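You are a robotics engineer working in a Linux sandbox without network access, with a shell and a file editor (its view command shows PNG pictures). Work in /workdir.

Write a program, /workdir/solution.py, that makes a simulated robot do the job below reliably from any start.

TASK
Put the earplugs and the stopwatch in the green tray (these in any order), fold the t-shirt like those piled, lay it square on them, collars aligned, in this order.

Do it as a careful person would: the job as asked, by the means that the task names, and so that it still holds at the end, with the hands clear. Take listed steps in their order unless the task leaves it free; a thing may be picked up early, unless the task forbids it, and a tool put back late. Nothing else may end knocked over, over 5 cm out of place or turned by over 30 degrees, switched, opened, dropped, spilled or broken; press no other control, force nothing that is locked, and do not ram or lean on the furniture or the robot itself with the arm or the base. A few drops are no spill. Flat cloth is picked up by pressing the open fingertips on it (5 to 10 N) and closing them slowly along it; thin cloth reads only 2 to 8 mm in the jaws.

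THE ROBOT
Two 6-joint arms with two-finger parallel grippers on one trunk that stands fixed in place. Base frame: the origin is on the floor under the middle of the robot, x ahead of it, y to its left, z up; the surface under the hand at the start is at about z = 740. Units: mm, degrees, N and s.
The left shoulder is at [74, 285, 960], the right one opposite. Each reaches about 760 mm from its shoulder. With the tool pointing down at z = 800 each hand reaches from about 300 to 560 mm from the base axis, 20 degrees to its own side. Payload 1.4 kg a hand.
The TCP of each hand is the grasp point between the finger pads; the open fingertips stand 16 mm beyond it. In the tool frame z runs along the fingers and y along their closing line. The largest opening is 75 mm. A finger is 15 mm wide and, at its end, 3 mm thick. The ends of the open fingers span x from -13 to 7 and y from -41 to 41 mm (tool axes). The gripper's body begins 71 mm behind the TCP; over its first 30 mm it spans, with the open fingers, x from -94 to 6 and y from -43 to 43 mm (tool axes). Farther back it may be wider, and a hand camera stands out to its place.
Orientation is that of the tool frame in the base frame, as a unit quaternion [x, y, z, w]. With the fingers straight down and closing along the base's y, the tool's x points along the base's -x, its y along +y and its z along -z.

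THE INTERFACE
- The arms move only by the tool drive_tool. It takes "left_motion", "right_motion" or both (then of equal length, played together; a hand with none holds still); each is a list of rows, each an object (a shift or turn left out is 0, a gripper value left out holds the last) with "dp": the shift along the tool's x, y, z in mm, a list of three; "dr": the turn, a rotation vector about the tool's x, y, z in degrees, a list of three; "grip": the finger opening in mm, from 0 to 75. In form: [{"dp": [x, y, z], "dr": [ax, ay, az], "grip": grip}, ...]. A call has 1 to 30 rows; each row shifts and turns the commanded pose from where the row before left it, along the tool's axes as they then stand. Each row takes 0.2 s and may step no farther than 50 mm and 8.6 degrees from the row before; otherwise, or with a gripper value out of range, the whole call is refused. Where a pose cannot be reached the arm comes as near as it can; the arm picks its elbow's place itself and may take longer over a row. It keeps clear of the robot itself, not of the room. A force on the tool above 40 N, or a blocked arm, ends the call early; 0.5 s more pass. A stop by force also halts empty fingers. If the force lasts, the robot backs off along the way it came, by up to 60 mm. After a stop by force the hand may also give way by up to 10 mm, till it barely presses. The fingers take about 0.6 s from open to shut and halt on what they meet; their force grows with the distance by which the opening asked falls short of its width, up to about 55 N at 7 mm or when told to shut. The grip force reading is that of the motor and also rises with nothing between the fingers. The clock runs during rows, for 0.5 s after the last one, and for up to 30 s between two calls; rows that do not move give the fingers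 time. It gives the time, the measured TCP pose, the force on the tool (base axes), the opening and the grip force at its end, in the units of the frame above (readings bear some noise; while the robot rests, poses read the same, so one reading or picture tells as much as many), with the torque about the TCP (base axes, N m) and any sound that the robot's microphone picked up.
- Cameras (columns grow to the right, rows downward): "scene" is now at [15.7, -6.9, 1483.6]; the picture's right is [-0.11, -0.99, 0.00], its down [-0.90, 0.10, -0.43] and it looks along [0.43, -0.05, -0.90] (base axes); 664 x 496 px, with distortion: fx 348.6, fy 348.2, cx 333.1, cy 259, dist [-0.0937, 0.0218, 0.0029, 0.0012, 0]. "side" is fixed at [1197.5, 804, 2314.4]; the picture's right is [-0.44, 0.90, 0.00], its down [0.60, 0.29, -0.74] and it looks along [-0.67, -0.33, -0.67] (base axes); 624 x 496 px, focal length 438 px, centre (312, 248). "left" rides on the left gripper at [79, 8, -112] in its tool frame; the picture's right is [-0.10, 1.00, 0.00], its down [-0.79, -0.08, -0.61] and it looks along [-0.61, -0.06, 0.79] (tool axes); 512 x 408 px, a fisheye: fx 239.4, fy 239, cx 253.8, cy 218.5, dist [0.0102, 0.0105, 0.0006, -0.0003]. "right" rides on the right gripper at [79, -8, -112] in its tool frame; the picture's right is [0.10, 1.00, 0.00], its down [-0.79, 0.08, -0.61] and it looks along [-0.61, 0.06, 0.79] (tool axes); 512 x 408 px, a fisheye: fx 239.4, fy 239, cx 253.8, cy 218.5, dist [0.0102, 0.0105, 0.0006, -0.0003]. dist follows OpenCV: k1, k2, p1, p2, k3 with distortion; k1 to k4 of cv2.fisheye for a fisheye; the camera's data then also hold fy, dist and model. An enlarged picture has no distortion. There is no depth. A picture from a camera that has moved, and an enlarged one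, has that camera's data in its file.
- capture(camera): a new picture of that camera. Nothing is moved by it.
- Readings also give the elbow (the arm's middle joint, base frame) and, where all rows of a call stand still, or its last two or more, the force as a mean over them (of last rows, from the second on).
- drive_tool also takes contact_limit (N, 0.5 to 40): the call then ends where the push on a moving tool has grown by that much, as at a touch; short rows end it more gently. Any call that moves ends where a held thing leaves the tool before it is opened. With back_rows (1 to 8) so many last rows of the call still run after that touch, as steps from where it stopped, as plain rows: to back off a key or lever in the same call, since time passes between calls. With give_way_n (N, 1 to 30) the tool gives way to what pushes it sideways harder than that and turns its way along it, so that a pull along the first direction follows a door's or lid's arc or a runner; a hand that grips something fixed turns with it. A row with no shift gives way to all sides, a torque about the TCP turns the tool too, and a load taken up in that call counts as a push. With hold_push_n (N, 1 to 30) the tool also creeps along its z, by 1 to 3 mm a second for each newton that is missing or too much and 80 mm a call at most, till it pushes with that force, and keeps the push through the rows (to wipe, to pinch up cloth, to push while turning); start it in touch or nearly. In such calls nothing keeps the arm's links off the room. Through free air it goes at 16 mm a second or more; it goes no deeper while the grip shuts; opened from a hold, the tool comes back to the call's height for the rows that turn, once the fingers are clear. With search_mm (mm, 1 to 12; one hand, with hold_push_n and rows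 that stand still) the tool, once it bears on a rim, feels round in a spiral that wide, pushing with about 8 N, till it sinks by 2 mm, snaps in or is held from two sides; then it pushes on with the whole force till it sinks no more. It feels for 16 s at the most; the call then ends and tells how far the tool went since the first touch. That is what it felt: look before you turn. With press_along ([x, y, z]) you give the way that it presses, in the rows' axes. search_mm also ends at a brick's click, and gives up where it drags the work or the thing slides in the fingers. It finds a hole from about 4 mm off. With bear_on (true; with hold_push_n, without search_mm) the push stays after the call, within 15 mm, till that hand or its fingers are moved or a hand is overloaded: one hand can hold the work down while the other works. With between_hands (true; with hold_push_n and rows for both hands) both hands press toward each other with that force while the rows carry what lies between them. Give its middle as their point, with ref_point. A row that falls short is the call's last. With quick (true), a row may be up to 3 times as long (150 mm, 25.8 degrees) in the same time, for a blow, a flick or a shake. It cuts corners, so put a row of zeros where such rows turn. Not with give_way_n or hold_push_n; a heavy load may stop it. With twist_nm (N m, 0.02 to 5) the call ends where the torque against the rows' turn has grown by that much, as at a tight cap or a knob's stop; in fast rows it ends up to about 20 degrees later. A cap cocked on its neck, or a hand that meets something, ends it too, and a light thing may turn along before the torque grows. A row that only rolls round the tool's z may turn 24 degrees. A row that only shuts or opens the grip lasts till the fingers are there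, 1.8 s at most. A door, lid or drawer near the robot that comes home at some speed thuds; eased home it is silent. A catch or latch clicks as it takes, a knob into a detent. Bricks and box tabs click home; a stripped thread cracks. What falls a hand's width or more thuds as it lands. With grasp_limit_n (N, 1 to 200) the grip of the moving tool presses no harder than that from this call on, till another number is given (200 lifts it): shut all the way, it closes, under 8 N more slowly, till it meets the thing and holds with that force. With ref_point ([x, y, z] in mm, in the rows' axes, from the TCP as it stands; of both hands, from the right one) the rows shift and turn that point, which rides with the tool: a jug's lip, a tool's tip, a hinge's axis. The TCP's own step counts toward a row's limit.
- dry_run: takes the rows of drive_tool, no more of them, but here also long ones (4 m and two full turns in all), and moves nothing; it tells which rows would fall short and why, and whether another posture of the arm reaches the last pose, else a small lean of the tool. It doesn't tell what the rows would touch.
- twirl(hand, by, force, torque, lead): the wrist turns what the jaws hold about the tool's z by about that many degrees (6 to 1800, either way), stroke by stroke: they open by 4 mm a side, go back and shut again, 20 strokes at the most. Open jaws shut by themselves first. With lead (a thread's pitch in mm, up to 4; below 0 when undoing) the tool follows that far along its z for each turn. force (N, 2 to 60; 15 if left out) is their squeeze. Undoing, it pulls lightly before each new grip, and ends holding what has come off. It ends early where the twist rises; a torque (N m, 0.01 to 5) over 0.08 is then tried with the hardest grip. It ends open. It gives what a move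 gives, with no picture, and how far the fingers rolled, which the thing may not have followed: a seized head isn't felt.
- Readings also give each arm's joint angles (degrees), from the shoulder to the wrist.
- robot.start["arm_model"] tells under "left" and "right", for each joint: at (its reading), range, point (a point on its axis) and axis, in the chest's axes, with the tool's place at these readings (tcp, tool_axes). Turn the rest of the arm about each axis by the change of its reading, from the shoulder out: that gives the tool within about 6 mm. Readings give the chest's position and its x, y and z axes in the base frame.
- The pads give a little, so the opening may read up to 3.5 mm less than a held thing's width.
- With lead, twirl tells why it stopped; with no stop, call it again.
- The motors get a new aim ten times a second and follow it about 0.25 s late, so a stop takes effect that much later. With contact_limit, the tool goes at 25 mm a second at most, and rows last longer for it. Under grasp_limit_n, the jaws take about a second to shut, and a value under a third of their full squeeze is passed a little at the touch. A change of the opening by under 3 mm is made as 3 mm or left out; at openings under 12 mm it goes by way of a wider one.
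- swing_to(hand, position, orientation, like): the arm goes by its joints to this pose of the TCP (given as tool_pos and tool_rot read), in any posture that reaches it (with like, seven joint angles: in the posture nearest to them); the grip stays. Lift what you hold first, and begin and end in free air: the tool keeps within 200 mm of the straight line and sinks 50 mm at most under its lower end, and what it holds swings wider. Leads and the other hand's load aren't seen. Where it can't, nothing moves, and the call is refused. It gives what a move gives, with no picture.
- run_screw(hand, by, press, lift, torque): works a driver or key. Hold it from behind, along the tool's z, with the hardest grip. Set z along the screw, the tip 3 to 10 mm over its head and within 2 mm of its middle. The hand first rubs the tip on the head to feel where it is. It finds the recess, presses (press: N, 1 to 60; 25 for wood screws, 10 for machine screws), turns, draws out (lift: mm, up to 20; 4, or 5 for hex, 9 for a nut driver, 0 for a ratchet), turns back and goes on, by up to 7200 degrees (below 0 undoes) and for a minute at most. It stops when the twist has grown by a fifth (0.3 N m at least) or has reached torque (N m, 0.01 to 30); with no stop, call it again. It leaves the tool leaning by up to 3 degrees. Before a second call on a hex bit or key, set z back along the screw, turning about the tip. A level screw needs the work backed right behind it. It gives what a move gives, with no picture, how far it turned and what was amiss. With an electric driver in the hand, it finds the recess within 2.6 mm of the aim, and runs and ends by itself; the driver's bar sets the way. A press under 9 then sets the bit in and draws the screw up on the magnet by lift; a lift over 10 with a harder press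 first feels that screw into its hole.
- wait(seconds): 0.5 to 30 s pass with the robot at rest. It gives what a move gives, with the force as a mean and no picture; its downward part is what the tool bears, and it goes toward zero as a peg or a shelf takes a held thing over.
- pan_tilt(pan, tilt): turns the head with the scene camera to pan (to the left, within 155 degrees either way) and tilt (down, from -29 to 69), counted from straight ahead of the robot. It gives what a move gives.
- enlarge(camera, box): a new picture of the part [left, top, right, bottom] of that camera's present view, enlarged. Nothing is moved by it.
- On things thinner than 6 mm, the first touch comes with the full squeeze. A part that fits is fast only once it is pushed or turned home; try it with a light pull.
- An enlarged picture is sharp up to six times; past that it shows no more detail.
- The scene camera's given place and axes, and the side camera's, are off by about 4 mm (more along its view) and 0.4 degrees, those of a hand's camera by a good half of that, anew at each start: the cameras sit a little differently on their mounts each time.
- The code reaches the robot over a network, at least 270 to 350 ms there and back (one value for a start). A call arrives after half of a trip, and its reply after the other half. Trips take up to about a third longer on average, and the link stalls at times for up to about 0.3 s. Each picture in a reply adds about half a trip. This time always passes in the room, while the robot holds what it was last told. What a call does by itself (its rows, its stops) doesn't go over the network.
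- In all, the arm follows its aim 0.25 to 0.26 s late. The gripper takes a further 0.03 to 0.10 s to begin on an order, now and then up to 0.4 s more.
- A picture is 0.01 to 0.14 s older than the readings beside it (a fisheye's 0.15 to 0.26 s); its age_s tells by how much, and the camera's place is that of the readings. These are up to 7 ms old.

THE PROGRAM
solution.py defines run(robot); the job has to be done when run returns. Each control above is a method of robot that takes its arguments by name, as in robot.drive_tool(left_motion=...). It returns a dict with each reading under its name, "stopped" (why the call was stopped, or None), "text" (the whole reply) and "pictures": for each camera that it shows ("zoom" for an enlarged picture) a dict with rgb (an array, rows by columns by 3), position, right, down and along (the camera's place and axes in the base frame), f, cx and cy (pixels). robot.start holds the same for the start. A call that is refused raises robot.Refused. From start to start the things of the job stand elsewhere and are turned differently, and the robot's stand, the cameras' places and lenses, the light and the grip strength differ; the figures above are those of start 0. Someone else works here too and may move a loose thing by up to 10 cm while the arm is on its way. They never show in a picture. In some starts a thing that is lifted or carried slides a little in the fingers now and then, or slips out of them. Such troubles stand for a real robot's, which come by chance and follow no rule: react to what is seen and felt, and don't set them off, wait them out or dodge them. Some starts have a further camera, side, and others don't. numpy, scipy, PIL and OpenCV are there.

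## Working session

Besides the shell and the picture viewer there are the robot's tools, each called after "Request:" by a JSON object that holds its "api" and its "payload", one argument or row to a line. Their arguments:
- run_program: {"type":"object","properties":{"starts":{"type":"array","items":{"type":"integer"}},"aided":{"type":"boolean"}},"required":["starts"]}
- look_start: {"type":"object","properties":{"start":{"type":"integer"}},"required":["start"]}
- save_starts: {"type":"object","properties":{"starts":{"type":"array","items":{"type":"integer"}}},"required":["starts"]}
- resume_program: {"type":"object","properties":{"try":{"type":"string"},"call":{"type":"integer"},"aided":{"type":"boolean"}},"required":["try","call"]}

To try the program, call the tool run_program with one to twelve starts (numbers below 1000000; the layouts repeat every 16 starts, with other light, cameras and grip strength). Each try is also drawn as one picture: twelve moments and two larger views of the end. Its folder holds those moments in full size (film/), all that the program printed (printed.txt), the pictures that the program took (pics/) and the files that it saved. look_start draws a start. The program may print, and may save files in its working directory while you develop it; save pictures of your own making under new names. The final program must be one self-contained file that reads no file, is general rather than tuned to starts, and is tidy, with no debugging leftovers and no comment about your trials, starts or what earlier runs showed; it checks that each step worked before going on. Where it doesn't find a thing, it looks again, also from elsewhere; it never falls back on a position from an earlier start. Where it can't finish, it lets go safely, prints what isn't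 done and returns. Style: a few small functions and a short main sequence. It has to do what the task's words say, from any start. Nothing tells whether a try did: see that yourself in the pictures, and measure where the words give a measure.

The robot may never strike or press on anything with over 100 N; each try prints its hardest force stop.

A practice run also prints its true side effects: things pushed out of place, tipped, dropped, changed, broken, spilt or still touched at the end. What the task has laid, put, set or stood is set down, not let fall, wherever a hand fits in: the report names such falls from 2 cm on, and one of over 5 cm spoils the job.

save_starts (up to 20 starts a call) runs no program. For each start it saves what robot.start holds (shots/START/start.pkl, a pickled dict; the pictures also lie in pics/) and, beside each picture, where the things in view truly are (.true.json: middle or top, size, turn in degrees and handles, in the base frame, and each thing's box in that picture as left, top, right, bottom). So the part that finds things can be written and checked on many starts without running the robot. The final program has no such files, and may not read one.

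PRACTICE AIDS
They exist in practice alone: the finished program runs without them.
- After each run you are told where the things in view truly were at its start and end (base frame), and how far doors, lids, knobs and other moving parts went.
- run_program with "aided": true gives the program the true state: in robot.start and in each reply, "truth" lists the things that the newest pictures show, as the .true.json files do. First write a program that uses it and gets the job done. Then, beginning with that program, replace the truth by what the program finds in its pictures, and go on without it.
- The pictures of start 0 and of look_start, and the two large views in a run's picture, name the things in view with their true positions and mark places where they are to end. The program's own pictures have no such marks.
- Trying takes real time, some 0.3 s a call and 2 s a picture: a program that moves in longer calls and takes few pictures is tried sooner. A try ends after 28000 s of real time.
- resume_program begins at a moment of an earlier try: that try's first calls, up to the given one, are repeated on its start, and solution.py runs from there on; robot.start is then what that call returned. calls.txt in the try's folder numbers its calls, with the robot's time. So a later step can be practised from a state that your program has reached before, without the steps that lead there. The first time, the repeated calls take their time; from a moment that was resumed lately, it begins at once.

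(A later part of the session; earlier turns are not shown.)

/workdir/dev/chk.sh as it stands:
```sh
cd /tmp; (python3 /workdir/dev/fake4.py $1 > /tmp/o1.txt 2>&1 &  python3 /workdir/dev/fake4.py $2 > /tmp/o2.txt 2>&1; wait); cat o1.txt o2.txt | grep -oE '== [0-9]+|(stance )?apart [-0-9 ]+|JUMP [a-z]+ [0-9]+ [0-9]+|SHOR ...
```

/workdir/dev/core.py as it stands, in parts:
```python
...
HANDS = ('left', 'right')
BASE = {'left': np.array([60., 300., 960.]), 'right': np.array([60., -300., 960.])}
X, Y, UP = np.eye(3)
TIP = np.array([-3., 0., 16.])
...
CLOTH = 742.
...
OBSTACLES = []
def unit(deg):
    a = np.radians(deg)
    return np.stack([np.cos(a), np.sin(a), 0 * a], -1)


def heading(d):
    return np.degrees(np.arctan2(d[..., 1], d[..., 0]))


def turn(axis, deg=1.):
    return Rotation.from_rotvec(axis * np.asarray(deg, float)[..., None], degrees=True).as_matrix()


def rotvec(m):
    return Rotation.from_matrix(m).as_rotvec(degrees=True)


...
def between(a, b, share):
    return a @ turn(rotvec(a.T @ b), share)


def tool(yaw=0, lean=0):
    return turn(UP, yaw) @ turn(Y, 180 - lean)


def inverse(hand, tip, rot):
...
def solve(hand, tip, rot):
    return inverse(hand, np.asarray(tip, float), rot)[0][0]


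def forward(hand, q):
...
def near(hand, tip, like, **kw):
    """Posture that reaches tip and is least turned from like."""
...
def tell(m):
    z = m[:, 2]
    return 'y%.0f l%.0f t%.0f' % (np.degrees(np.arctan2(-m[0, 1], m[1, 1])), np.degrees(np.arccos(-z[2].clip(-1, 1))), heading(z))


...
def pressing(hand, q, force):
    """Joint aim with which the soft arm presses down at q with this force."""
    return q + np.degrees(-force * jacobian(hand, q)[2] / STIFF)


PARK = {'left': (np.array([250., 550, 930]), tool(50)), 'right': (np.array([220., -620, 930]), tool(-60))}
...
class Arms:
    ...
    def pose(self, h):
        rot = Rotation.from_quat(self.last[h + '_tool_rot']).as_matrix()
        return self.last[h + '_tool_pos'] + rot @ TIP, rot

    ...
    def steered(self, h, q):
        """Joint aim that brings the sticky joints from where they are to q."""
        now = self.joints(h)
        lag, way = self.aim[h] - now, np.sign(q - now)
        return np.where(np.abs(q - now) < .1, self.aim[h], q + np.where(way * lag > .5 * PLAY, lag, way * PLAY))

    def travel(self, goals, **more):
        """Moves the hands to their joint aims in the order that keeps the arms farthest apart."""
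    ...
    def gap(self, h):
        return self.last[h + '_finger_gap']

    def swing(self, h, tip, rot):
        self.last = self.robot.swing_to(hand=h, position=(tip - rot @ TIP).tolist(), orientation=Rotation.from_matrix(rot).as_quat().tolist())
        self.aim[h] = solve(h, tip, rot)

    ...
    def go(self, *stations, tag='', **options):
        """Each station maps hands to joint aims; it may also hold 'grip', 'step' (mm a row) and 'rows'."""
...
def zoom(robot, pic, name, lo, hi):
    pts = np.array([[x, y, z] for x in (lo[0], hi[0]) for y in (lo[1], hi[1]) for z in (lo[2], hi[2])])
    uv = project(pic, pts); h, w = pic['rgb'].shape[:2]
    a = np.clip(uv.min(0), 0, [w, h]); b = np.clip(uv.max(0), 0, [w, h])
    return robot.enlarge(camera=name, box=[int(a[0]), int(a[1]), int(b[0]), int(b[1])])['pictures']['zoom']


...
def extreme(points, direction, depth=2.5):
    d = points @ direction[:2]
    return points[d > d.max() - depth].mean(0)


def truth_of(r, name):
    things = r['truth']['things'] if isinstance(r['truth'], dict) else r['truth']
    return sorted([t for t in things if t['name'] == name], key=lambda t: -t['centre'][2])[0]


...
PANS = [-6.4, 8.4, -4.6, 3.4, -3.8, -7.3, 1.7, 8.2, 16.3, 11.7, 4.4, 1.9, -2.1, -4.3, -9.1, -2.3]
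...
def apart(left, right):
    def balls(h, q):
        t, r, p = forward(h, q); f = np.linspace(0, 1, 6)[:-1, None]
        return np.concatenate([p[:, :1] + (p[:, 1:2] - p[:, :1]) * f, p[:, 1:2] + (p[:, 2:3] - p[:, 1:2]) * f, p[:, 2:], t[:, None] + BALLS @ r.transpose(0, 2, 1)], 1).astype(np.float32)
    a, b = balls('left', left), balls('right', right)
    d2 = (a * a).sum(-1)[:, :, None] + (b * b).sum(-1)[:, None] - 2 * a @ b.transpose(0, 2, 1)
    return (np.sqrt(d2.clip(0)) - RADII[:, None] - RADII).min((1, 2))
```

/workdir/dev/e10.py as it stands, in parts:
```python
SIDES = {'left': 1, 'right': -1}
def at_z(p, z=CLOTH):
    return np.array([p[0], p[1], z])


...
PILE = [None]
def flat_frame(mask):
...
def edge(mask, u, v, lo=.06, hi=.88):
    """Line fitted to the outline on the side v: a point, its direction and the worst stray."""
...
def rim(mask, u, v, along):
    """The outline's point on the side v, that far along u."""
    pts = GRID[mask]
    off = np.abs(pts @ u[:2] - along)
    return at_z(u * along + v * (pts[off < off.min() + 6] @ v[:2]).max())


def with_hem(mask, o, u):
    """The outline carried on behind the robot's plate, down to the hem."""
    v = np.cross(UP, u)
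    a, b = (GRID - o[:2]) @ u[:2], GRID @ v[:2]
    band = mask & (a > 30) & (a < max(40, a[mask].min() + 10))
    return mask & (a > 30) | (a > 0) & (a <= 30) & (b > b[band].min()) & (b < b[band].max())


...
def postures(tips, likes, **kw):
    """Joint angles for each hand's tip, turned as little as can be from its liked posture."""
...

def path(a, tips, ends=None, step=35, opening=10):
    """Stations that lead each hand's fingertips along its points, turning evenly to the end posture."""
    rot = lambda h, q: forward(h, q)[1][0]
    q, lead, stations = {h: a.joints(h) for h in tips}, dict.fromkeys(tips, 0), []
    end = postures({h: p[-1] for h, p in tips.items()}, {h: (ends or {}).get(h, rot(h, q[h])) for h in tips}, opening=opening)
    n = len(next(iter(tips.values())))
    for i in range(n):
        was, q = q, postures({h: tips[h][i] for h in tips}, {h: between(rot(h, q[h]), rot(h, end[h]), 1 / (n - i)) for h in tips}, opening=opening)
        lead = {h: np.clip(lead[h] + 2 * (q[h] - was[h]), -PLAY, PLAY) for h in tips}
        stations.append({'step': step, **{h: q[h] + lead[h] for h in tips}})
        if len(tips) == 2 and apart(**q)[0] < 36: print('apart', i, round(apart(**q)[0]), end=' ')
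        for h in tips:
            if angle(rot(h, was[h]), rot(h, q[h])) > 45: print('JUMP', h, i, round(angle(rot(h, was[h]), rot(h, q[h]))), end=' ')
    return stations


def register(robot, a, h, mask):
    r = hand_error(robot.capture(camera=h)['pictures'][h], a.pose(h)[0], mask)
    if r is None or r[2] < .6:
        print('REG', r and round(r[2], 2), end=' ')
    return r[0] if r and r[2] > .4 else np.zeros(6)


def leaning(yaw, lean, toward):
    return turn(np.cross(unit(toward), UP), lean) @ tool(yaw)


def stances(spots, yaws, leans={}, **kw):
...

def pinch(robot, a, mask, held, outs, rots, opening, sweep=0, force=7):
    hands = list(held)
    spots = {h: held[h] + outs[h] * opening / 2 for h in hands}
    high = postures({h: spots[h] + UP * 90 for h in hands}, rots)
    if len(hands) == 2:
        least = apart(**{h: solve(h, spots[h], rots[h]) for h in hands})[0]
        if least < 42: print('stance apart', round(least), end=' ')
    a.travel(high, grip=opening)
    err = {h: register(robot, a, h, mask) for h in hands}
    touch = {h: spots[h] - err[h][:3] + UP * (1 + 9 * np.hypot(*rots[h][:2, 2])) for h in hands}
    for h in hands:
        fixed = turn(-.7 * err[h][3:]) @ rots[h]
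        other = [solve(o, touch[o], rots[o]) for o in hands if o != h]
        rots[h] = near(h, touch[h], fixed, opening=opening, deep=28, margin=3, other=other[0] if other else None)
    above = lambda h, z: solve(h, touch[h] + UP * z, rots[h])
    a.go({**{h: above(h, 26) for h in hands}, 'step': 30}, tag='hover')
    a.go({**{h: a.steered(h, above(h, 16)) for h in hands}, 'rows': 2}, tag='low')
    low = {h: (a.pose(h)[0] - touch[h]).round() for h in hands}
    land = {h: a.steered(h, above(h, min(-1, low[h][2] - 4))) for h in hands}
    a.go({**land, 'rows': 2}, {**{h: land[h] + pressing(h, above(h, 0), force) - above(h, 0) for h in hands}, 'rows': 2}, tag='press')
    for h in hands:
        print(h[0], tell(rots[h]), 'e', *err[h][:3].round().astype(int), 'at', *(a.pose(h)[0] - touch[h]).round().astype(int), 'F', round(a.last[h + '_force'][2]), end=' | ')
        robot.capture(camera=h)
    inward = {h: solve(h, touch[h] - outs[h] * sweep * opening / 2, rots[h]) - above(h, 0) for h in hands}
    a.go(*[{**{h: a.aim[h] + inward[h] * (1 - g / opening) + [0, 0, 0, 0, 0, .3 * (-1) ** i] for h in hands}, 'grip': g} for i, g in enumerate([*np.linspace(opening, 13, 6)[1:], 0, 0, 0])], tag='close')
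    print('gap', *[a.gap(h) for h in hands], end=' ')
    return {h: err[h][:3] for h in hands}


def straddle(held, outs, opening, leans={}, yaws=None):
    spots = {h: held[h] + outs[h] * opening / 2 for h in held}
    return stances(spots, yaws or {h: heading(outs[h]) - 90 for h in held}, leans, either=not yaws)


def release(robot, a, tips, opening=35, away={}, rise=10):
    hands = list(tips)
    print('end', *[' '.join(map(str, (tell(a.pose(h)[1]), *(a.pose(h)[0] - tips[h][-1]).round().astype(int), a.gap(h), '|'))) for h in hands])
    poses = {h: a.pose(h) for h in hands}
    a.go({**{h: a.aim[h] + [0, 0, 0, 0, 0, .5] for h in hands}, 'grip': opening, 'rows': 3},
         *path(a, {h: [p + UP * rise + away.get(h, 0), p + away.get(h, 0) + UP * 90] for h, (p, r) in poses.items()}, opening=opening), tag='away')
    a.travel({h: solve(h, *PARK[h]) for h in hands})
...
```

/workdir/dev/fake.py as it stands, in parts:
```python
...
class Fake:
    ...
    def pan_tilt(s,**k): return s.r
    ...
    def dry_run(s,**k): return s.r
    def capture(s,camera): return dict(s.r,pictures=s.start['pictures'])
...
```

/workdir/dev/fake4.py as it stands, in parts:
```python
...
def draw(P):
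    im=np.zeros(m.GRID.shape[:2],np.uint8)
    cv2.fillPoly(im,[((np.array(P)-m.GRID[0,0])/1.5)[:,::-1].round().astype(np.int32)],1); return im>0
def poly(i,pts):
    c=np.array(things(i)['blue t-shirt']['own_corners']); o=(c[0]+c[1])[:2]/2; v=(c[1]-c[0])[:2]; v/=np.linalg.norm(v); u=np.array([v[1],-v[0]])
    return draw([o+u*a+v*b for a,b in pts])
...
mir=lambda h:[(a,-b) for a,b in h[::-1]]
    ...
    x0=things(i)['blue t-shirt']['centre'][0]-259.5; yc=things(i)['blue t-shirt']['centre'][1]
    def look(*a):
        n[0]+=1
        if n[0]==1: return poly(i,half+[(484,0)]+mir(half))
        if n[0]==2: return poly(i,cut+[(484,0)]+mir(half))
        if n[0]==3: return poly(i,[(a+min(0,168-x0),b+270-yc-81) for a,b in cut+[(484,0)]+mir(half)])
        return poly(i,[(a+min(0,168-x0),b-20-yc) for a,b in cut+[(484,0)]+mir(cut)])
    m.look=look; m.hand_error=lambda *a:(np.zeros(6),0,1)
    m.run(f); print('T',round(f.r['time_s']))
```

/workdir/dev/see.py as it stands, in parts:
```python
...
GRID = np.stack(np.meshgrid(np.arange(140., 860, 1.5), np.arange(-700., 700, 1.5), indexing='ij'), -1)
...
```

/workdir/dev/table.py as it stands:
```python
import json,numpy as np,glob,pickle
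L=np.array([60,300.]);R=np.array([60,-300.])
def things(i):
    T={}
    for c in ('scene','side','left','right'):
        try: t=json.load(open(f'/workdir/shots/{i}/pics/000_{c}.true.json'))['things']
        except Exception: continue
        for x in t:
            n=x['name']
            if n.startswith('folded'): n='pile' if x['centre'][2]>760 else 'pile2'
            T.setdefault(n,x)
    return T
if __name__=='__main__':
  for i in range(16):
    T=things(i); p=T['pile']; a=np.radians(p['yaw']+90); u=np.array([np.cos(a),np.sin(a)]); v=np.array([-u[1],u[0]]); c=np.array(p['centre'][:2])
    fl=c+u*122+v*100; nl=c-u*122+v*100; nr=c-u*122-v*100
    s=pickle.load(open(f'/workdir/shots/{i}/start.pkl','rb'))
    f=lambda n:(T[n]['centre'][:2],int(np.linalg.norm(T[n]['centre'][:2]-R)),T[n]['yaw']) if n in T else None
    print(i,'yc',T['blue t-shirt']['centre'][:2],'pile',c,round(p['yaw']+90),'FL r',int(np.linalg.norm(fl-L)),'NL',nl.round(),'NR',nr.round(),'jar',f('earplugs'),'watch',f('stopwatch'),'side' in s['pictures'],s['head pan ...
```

```bash
cd /workdir/dev; python3 - <<'E'
s=open('e10.py').read()
head=s[:s.index('def pinch(')]
head=head.replace('''    end = postures({h: p[-1] for h, p in tips.items()}, {h: (ends or {}).get(h, rot(h, q[h])) for h in tips}, opening=opening)
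    n = len(next(iter(tips.values())))
    for i in range(n):
        was, q = q, postures({h: tips[h][i] for h in tips}, {h: between(rot(h, q[h]), rot(h, end[h]), 1 / (n - i)) for h in tips}, opening=opening)
''','''    n = len(next(iter(tips.values())))
    end = likes or postures({h: p[-1] for h, p in tips.items()}, {h: (ends or {}).get(h, rot(h, q[h])) for h in tips}, opening=opening)
    for i in range(n):
        was, q = q, postures({h: tips[h][i] for h in tips}, {h: likes[h][i] if likes else between(rot(h, q[h]), rot(h, end[h]), 1 / (n - i)) for h in tips}, opening=opening)
''').replace('def path(a, tips, ends=None, step=35, opening=10):','def path(a, tips, ends=None, step=35, opening=10, likes=None):')
body='''def pinch(robot, a, mask, held, outs, rots, opening, sweep=0, force=7):
    hands = list(held)
    spots = {h: held[h] + outs[h] * opening / 2 for h in hands}
    high = postures({h: spots[h] + UP * 90 for h in hands}, rots)
    if len(hands) == 2:
        least = apart(**{h: solve(h, spots[h], rots[h]) for h in hands})[0]
        if least < 42: print('stance apart', round(least), end=' ')
    a.travel(high, grip=opening)
    err = {h: register(robot, a, h, mask) for h in hands}
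    slope = {h: UP * abs(rots[h][2, 1]) * opening / 2 for h in hands}
    touch = {h: spots[h] - err[h][:3] + UP * (1 + 9 * abs(rots[h][2, 0])) + slope[h] for h in hands}
    for h in hands:
        fixed = turn(-.7 * err[h][3:]) @ rots[h]
        other = [solve(o, touch[o], rots[o]) for o in hands if o != h]
        rots[h] = near(h, touch[h], fixed, opening=opening, deep=28, margin=3, other=other[0] if other else None)
    above = lambda h, z: solve(h, touch[h] + UP * z, rots[h])
    a.go({**{h: above(h, 32) for h in hands}, 'step': 30}, tag='hover')
    a.go({**{h: a.steered(h, above(h, 20)) for h in hands}, 'rows': 2}, tag='low')
    low = {h: (a.pose(h)[0] - touch[h]).round() for h in hands}
    land = {h: a.steered(h, above(h, min(-1, low[h][2] - 4))) for h in hands}
    a.go({**land, 'rows': 2}, {**{h: land[h] + pressing(h, above(h, 0), force) - above(h, 0) for h in hands}, 'rows': 2}, tag='press')
    for h in hands:
        if max(abs(err[h][:3]).max(), abs(a.pose(h)[0] - touch[h]).max()) > 9:
            print(h[0], 'e', *err[h][:3].round().astype(int), 'at', *(a.pose(h)[0] - touch[h]).round().astype(int), end=' | ')
        if sweep: robot.capture(camera=h)
    inward = {h: solve(h, touch[h] - outs[h] * sweep * opening / 2 - slope[h], rots[h]) - above(h, 0) for h in hands}
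    a.go(*[{**{h: a.aim[h] + inward[h] * min(1, 1.1 * (1 - g / opening)) + [0, 0, 0, 0, 0, .3 * (-1) ** i] for h in hands}, 'grip': g} for i, g in enumerate([*np.linspace(opening, 13, 6)[1:], 0, 0, 0])], tag='close')
    print('gap', *[a.gap(h) for h in hands], end=' ')
    return {h: err[h][:3] for h in hands}


def straddle(held, outs, opening, leans={}, yaws=None):
    spots = {h: held[h] + outs[h] * opening / 2 for h in held}
    return stances(spots, yaws or {h: heading(outs[h]) - 90 for h in held}, leans, either=not yaws)


def release(robot, a, tips, opening=35, away={}, rise=10):
    hands = list(tips)
    for h in hands:
        if abs(a.pose(h)[0] - tips[h][-1]).max() > 9 or a.gap(h) < 2:
            print('end', h[0], tell(a.pose(h)[1]), *(a.pose(h)[0] - tips[h][-1]).round().astype(int), a.gap(h), end=' | ')
    print()
    poses = {h: a.pose(h) for h in hands}
    a.go({**{h: a.aim[h] + [0, 0, 0, 0, 0, .5] for h in hands}, 'grip': opening, 'rows': 3},
         *path(a, {h: [p + UP * rise + away.get(h, 0), p + away.get(h, 0) + UP * 90] for h, (p, r) in poses.items()}, opening=opening), tag='away')
    a.travel({h: solve(h, *PARK[h]) for h in hands})


def arc(start, end, height, n=8):
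    t = np.radians(np.linspace(0, 180, n + 1)[1:])[:, None]
    return start + (end - start) * (1 - np.cos(t)) / 2 + UP * height * np.sin(t)


def peek(robot, p, r=170):
    if 'side' in robot.start['pictures']:
        zoom(robot, robot.start['pictures']['side'], 'side', p - [r * .6, r * .6, r], p + [r * .6, r * .6, r])


def pair(way, across, err):
    return {h: np.array(way) + s * across - err[h] for h, s in SIDES.items()}


def draw_near(robot, a, mask, o, u):
    v, opening = np.cross(UP, u), 40
    outs = {h: s * v for h, s in SIDES.items()}
    held = {h: rim(mask, u, outs[h], o @ u + 52) - outs[h] * 22 for h in HANDS}
    err = pinch(robot, a, mask, held, outs, straddle(held, outs, opening, yaws=dict.fromkeys(HANDS, heading(u))), opening)
    mid, across = (held['left'] + held['right']) / 2, (held['left'] - held['right']) / 2 + 20 * v
    tips = pair([mid + UP * 12, mid + UP * 14 - u * (o[0] - 185)], across, err)
    a.go(*path(a, tips, None, 20), tag='near')
    release(robot, a, tips, 35, {h: outs[h] * 10 for h in HANDS})


def fold_sleeve(robot, a, mask, h, o, u, span, P):
    s, opening = SIDES[h], 40
    w = s * np.cross(UP, u)
    out = unit(heading(w) + 28 * s)
    tip = at_z(extreme(GRID[mask], .26 * u + w))
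    held = tip + s * np.cross(UP, out) * 24 - out * 24
    err = pinch(robot, a, with_hem(mask, o, u), {h: held}, {h: out}, straddle({h: held}, {h: out}, opening), opening)[h]
    d = (held - tip) @ w + span - P['fold']
    tips = {h: arc(held + out * opening / 2, held - w * (2 * d - 5) + u * P['du'] + UP * 18, P['high'] * d - 9) - err}
    a.go(*path(a, tips, {h: turn(UP, -45 * s) @ a.pose(h)[1]}), tag='flap')
    release(robot, a, tips, rise=25)


def fold_corner(robot, a, mask, h, o, u, P):
    s, opening = SIDES[h], 40
    w = s * np.cross(UP, u)
    pts = GRID[mask]
    line = np.median([rim(mask, u, w, o @ u + k) @ w for k in range(280, 460, 20)])
    tip = at_z(extreme(pts[pts @ u[:2] < o @ u + 170], w))
    print('line', round(line - o @ w), 'hem', round(tip @ w - line), round((tip - o) @ u), end=' ')
    if tip @ w - line < 22:
        return False
    held = rim(mask, u, w, max(tip @ u + 8, np.array([228, tip[1], 0]) @ u)) - w * 22
    err = pinch(robot, a, with_hem(mask, o, u), {h: held}, {h: w}, straddle({h: held}, {h: w}, opening), opening)[h]
    end = at_z(u * (np.array([226, o[1], 0]) @ u) + w * (line - P['flap'] + 22), CLOTH + 18)
    tips = {h: arc(held + w * opening / 2, end, 45, 6) - err}
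    a.go(*path(a, tips), tag='corner')
    release(robot, a, tips, rise=25)
    return True


def fold_collar(robot, a, mask, pic, P):
    (pl, ul, sl), (pr, ur, sr) = edge(mask, X, Y, .1, .88), edge(mask, X, -Y, .1, .88)
    u = unit(heading(ul + ur))
    v, opening = np.cross(UP, u), 44
    pts = GRID[mask]
    top = (pts @ u[:2]).max()
    neck = [at_z(extreme(pts, u + .12 * s * v)) for s in (1, -1)]
    print('strip', round((pl - pr) @ v), round(heading(ul), 1), round(heading(ur), 1), round(sl), round(sr), 'top', round(top), 'off', round((neck[0] + neck[1] - pl - pr) @ v / 2), end=' ')
    outs = {h: s * v for h, s in SIDES.items()}
    held = {h: rim(mask, u, outs[h], top - P['down']) - outs[h] * 24 for h in HANDS}
    err = pinch(robot, a, mask, held, outs, straddle(held, outs, opening, yaws=dict.fromkeys(HANDS, heading(u))), opening, .5)
    mid, across = (held['left'] + held['right']) / 2, v * ((held['left'] - held['right']) @ v / 2 + 10)
    x, z = P['ahead']
    peak = mid + u * x + UP * z
    a.go(*path(a, pair([mid + UP * 20] + [mid + (peak - mid) * f + UP * 20 * (1 - f) for f in (.33, .67, 1)], across, err), None, 30), tag='rise')
    seen = GRID[look(robot, pic)]
    hem = np.percentile(seen[np.abs((seen - mid[:2]) @ v[:2]) < 45] @ u[:2], .3)
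    print('hem', round(hem), end=' ')
    end = mid + u * (hem + P['down'] - P['lap'] - mid @ u) + UP * 22
    way = [peak + (end - peak) * [f, f, 0] + UP * (22 - z + (z - 22) * (1 - f ** 3) * (1 - .25 * f) + P['arch'] * np.sin(np.pi * f)) for f in (.15, .3, .45, .6, .73, .85, .94, 1)]
    tips = pair(way, across, err)
    a.go(*path(a, tips, dict.fromkeys(HANDS, tool(heading(u), -35)), 35), tag='collar')
    peek(robot, end + u * 80)
    release(robot, a, tips, 36, {h: outs[h] * 10 - u * P['brush'] for h in HANDS})


def packet(mask, like):
    """Middle, direction, length and width of the folded shirt, whose collar points roughly along like."""
    pts = GRID[mask]
    u = min((unit(heading(like) + k) for k in range(-44, 45)), key=lambda u: np.prod(np.diff(np.percentile(pts @ np.array([u, np.cross(UP, u)])[:, :2].T, [1, 99], axis=0), axis=0)))
    axes = np.array([u, np.cross(UP, u)])
    lo, hi = np.percentile(pts @ axes[:, :2].T, [.2, 99.8], axis=0)
    print('packet', *((lo + hi) / 2 @ axes)[:2].round(), round(heading(u)), *(hi - lo).round(), round(len(pts) * 2.25 / np.prod(hi - lo), 2), end=' ')
    return at_z((lo + hi) / 2 @ axes), u, *(hi - lo)


def swing_round(robot, a, mask, P):
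    c, u, length, width = packet(mask, X)
    v, opening, h = np.cross(UP, u), 50, 'left'
    held = rim(mask, v, u, c @ v + P['side']) - u * 32
    rot = straddle({h: held}, {h: u}, opening, yaws={h: heading(u) - 100})
    err = pinch(robot, a, mask, {h: held}, {h: u}, rot, opening, .5)[h]
    lead, axle, way, likes = P['lead'], None, [], []
    axle = held - u * lead
    ahead = 245 + lead + P['straight'] - axle[0]
    poses = [(axle + u * ahead * f, heading(u)) for f in (0, .5, 1)]
    centre = poses[-1][0] + v * P['radius']
    poses += [(centre + unit(t - 90) * P['radius'], t) for t in np.linspace(heading(u), P['total'], 10)[1:]]
    poses += [(poses[-1][0] + unit(P['total']) * P['straight'], P['total'])]
    for p, t in poses:
        tip = p + unit(t) * lead + UP * P['drag'] - err
        way.append(tip)
        arm = heading(tip - BASE[h])
        likes.append(leaning(min(t - 95, arm + 106), np.clip((np.linalg.norm((tip - BASE[h])[:2]) - 420) / 5, 0, 35), arm))
    a.go(*path(a, {h: way}, step=25, likes={h: likes}), tag='round')
    release(robot, a, {h: way}, 40, {h: -X * 5}, 20)


def lay_on_pile(robot, a, mask, goal, to, P):
    c, u, length, width = packet(mask, unit(-15))
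    v, opening = np.cross(UP, u), P['bite'] + 24
    outs = {h: s * v for h, s in SIDES.items()}
    held = {h: rim(mask, u, outs[h], c @ u + length / 2 - 55) - outs[h] * P['bite'] for h in HANDS}
    rots = straddle(held, outs, opening, yaws=dict.fromkeys(HANDS, heading(u)))
    rots = {h: turn(np.cross(UP, outs[h]), P['tilt']) @ rots[h] for h in HANDS}
    err = pinch(robot, a, mask, held, outs, rots, opening, P['sweep'])
    mid, half = (held['left'] + held['right']) / 2, (held['left'] - held['right']) @ v / 2 + 4 + (1 - P['sweep']) * opening / 4
    hang = length - 55
    last = np.cross(UP, to)
    end = goal + to * (hang - length / 2) + last * ((mid - c) @ v)
    def tips(way):
        out = {h: np.array([p + s * w * half for p, w in way]) - err[h] for h, s in SIDES.items()}
        for i, p in enumerate(out['left']):
            back = np.array([-.3, .9, 0]) * max(0, np.linalg.norm(p - BASE['left']) - 776) / .9
            out['left'][i] += back; out['right'][i] += back
        return out
    def likes(pitch, left, right):
        return {h: turn(UP, heading(to)) @ turn(X, roll) @ tool(0, pitch) for h, roll in (('left', -left), ('right', right))}
    up = [(mid - u * hang * x + UP * (hang * z + 20), v) for x, z in ((0, 0), (.12, .3), (.3, .58), (.5, .85), (.6, 1.2))]
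    start = end - to * (hang - 5) + UP * (hang + 25)
    start += to * max(0, 192 + half * abs(last[0]) - start[0])
    over = [(up[-1][0] + (start - up[-1][0]) * [f ** 3, f, f] + UP * 30 * (f < 1), unit(heading(v) + (heading(last) - heading(v)) * min(1, 1.5 * f))) for f in (.2, .4, .6, .8, .97, 1)]
    down = [(end - to * hang * x + UP * (hang * z + 20), last) for x, z in ((.88, .88), (.74, .76), (.55, .6), (.36, .41), (.17, .2), (0, 0))]
    a.go(*path(a, tips(up), None, 40), tag='lift')
    peek(robot, up[-1][0] - UP * 120)
    a.go(*path(a, tips(over), likes(10, 35, 5), 35), {'rows': 2}, tag='carry')
    print('over', *[' '.join(map(str, (tell(a.pose(h)[1]), a.gap(h), '|'))) for h in HANDS], end=' ')
    peek(robot, start - UP * 120)
    a.go(*path(a, tips(down), likes(25, 45, 20), 30), tag='lay')
    release(robot, a, tips(down), 36, {h: s * last * 18 for h, s in SIDES.items()})


def probe(robot, a, seconds):
    rng, log, t0 = np.random.default_rng(), [], time.time()
    while time.time() - t0 < seconds:
        h = HANDS[rng.integers(2)]
        tip = np.array([110., rng.uniform(*((-400, -100) if h == 'left' else (-560, -280))), rng.uniform(880, 1080)])
        rot = turn(UP, rng.uniform(-20, 20)) @ turn(X, -SIDES[h] * rng.uniform(-10, 70 if h == 'left' else 35)) @ tool(0, rng.uniform(-25, 45))
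        qs, room = inverse(h, tip + np.outer(np.arange(21, -1, -1) * 9., X), np.array([rot] * 22))
        n = np.argmax(np.r_[room, -1] < 3)
        if n < 8: continue
        tips, rots, _ = forward(h, np.r_[np.linspace(a.aim[h], qs[0] - [0, 15, 0, 0, 0, 0], 8), qs[:n]])
        rows = [{'dp': (p.T @ dp).tolist(), 'dr': rotvec(p.T @ q).tolist()} for dp, p, q in zip(np.diff(tips - rots @ TIP, axis=0), rots, rots[1:])]
        rows[0]['grip'] = 4.
        try:
            log.append(dict(h=h, q=qs[:n].tolist(), text=robot.dry_run(**{h + '_motion': rows})['text']))
        except robot.Refused:
            pass
    json.dump(log, open('calib.json', 'w'))


def work(robot):
    a = Arms(robot)
    k = PANS.index(robot.start['head pan, tilt'][0])
    pile = truth_of(robot.start, 'folded blue t-shirt')
    pu = unit(pile['yaw'] + 90)
    d = GRID - pile['centre'][:2]
    PILE[0] = (np.abs(d @ pu[:2]) < 150) & (d @ np.cross(UP, pu)[:2] < 112)
    OBSTACLES.append((np.array(pile['centre'][:2]), np.array([130, 120]), 785))
    i = [0, 4, 9, 2, 7, 3, 13, 12, 6, 5, 15, 11].index(k)
    P = {'fold': (110, 114)[i // 6], 'du': 10, 'high': (.5, .58)[i % 2], 'flap': 80, 'down': 45, 'ahead': ((0, 185), (60, 95))[i // 2 % 2], 'arch': (0, 35)[i // 2 % 2], 'lap': 14, 'brush': (0, 22)[(i + i // 4) % 2],
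         'side': (0, 40)[i // 3 % 2], 'lead': 150, 'radius': (35, 70)[(i + i // 2) % 2], 'straight': 30, 'total': 190, 'drag': 12,
         'bite': 34, 'tilt': (12, 25)[i % 2], 'sweep': (1, .6)[i // 2 % 3 == 2]}
    print(*[f'{k}={P[k]}' for k in ('fold', 'high', 'ahead', 'brush', 'side', 'radius', 'tilt', 'sweep')])
    for h in HANDS:
        a.swing(h, *PARK[h])
    probe(robot, a, PROBE)
    robot.pan_tilt(pan=0, tilt=62)
    pic = robot.capture(camera='scene')['pictures']['scene']
    mask = look(robot, pic)
    o, u, v, span = flat_frame(mask)
    if o[0] > 205:
        draw_near(robot, a, mask, o, u)
        mask = look(robot, pic)
        o, u, v, span = flat_frame(mask)
    for h in HANDS:
        fold_sleeve(robot, a, mask, h, o, u, span, P)
        mask = look(robot, pic)
        if fold_corner(robot, a, mask, h, o, u, P):
            mask = look(robot, pic)
    fold_collar(robot, a, mask, pic, P)
    swing_round(robot, a, look(robot, pic), P)
    lay_on_pile(robot, a, look(robot, pic), at_z(pile['centre'], 783), pu, P)
    c = np.array(pile['centre'])
    zoom(robot, pic, 'scene', c - [170, 170, 30], c + [170, 170, 30])


PROBE = 45


def run(robot):
    try:
        work(robot)
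    except Exception:
        import traceback
        print('Error', traceback.format_exc()[-300:])
'''
open('e11.py','w').write(head+body)
f=open('fake4.py').read()
a=f.index("    def look(*a):"); b=f.index("    m.look=look")
f=f[:a]+'''    import inspect
    def look(*a):
        n[0]+=1; k=n[0]-(x0>205); sh=lambda P:[(a+185-x0,b) for a,b in P]
        if k==0: return poly(i,half+[(484,0)]+mir(half))
        if k==1: return poly(i,sh(half+[(484,0)]+mir(half)))
        if k==2: return poly(i,sh(cut+[(484,0)]+mir(half)))
        if k==3: return poly(i,sh(cut+[(484,0)]+[(500,-55),(487,-105),(150,-105),(50,-160),(0,-100)]))
        if k==4: return poly(i,sh(cut+[(484,0)]+mir(cut)))
        if k==5: return poly(i,sh([(a+90,b) for a,b in cut+[(484,0)]+mir(cut)]))
        if k==6: return poly(i,sh([(80,105),(330,105),(330,-105),(80,-105)]))
        c=np.array([350,yc+110]); u=m.unit(-15)[:2]; v=m.unit(75)[:2]
        return draw([c+u*a+v*b for a,b in ((125,105),(125,-105),(-125,-105),(-125,105))])
    m.PROBE=0.3
'''+f[b:]
open('fake5.py','w').write(f)
E
cat core.py see.py e11.py > ../solution.py; cd /tmp; time (python3 /workdir/dev/fake5.py 0 5 7 > o1.txt 2>&1 & python3 /workdir/dev/fake5.py 3 13 15 > o2.txt 2>&1; wait); cat o1.txt o2.txt
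```

```text
== 0
fold=110 high=0.5 ahead=(0, 185) brush=0 side=0 radius=35 tilt=12 sweep=1
l e 0 0 0 at -26 6 -38 | gap 4 
line 106 hem -1 89 r e 0 0 0 at -29 2 -40 | gap 4 
line 104 hem 54 51 r e 0 0 0 at 17 2 -14 | gap 4 
strip 210 2.1 2.1 1 1 top 682 off 0 l e 0 0 0 at -37 15 -60 | r e 0 0 0 at -37 -8 -53 | gap 4 4 hem 272 
packet 390.0 -72.0 0 254.0 216.0 0.97 l e 0 0 0 at -20 22 -48 | gap 4 
packet 350.0 40.0 -16 251.0 212.0 1.0 l e 0 0 0 at -11 10 -32 | r e 0 0 0 at -11 -13 -26 | gap 4 4 over y-13 l74 t-110 4 | y-0 l11 t12 4 | end l y-3 l61 t-54 2 4 -12 4 | 
T 150
== 5
fold=114 high=0.58 ahead=(0, 185) brush=22 side=40 radius=70 tilt=25 sweep=1
l e 0 0 0 at -1 4 -14 | r e 0 0 0 at -1 -2 -13 | gap 4 4 
l e 0 0 0 at -25 3 -37 | gap 4 
line 105 hem -1 89 r e 0 0 0 at -29 -1 -40 | gap 4 
line 105 hem 54 51 r e 0 0 0 at 15 3 -15 | gap 4 
strip 210 2.1 2.1 1 1 top 684 off 0 l e 0 0 0 at -38 13 -57 | r e 0 0 0 at -39 -11 -57 | gap 4 4 hem 274 
packet 390.0 -24.0 0 254.0 216.0 0.97 l e 0 0 0 at -21 18 -42 | gap 4 
packet 350.0 90.0 -16 251.0 212.0 1.0 l e 0 0 0 at -2 9 -31 | r e 0 0 0 at -10 -16 -29 | gap 4 4 over y-6 l43 t-74 4 | y-5 l10 t30 4 | 
T 165
== 7
fold=110 high=0.5 ahead=(0, 185) brush=22 side=40 radius=35 tilt=12 sweep=0.6
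l e 0 0 0 at -25 3 -37 | gap 4 
line 105 hem -1 89 r e 0 0 0 at -29 -1 -40 | gap 4 
line 105 hem 54 51 r e 0 0 0 at 15 3 -15 | gap 4 
strip 210 2.1 2.1 1 1 top 684 off 0 l e 0 0 0 at -38 13 -57 | r e 0 0 0 at -39 -11 -57 | gap 4 4 hem 274 
packet 390.0 -22.0 0 254.0 216.0 0.97 l e 0 0 0 at -21 18 -42 | gap 4 
packet 350.0 90.0 -16 251.0 212.0 1.0 l e 0 0 0 at -10 7 -30 | r e 0 0 0 at -11 -15 -29 | gap 4 4 over y-6 l50 t-101 4 | y9 l10 t15 4 | end l y11 l51 t-45 9 -1 -3 4 | 
T 147
== 3
fold=110 high=0.58 ahead=(0, 185) brush=0 side=40 radius=70 tilt=25 sweep=0.6
l e 0 0 0 at -25 -2 -37 | gap 4 
line 106 hem -1 89 r e 0 0 0 at -31 -7 -42 | gap 4 
line 104 hem 54 51 r e 0 0 0 at 12 2 -19 | gap 4 
strip 210 2.1 2.1 1 1 top 688 off 0 l e 0 0 0 at -35 6 -49 | r e 0 0 0 at -38 -17 -63 | gap 4 4 hem 278 
packet 390.0 78.0 0 254.0 216.0 0.97 l e 0 0 0 at -20 4 -38 | gap 4 
packet 350.0 190.0 -16 251.0 212.0 1.0 l e 0 0 0 at 0 8 -30 | r e 0 0 0 at -23 -26 -40 | gap 4 4 over y-2 l38 t-74 4 | y-2 l16 t8 4 | 
T 148
== 13
fold=114 high=0.5 ahead=(60, 95) brush=22 side=0 radius=70 tilt=12 sweep=1
l e 0 0 0 at -26 6 -38 | gap 4 
line 106 hem -1 89 r e 0 0 0 at -29 2 -40 | gap 4 
line 104 hem 54 51 r e 0 0 0 at 17 2 -14 | gap 4 
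strip 210 2.1 2.1 1 1 top 682 off 0 l e 0 0 0 at -37 15 -60 | r e 0 0 0 at -37 -8 -53 | gap 4 4 hem 272 
packet 390.0 -72.0 0 254.0 216.0 0.97 l e 0 0 0 at -20 22 -48 | gap 4 
packet 350.0 40.0 -16 251.0 212.0 1.0 l e 0 0 0 at -11 10 -32 | r e 0 0 0 at -11 -13 -26 | gap 4 4 over y-41 l68 t-103 4 | y-1 l10 t11 4 | 
T 148
== 15
fold=114 high=0.5 ahead=(60, 95) brush=0 side=40 radius=70 tilt=12 sweep=0.6
l e 0 0 0 at -25 -2 -37 | gap 4 
line 106 hem -1 89 r e 0 0 0 at -31 -7 -42 | gap 4 
line 104 hem 54 51 r e 0 0 0 at 12 2 -19 | gap 4 
strip 210 2.1 2.1 1 1 top 688 off 0 l e 0 0 0 at -35 6 -49 | r e 0 0 0 at -38 -17 -63 | gap 4 4 hem 278 
packet 390.0 78.0 0 254.0 216.0 0.97 l e 0 0 0 at -20 4 -38 | gap 4 
packet 350.0 190.0 -16 251.0 212.0 1.0 l e 0 0 0 at -3 4 -26 | r e 0 0 0 at -22 -24 -38 | gap 4 4 over y-17 l38 t-91 4 | y-17 l14 t2 4 | 
T 148
real	0m30.485s
user	0m55.638s
sys	0m2.304s
```

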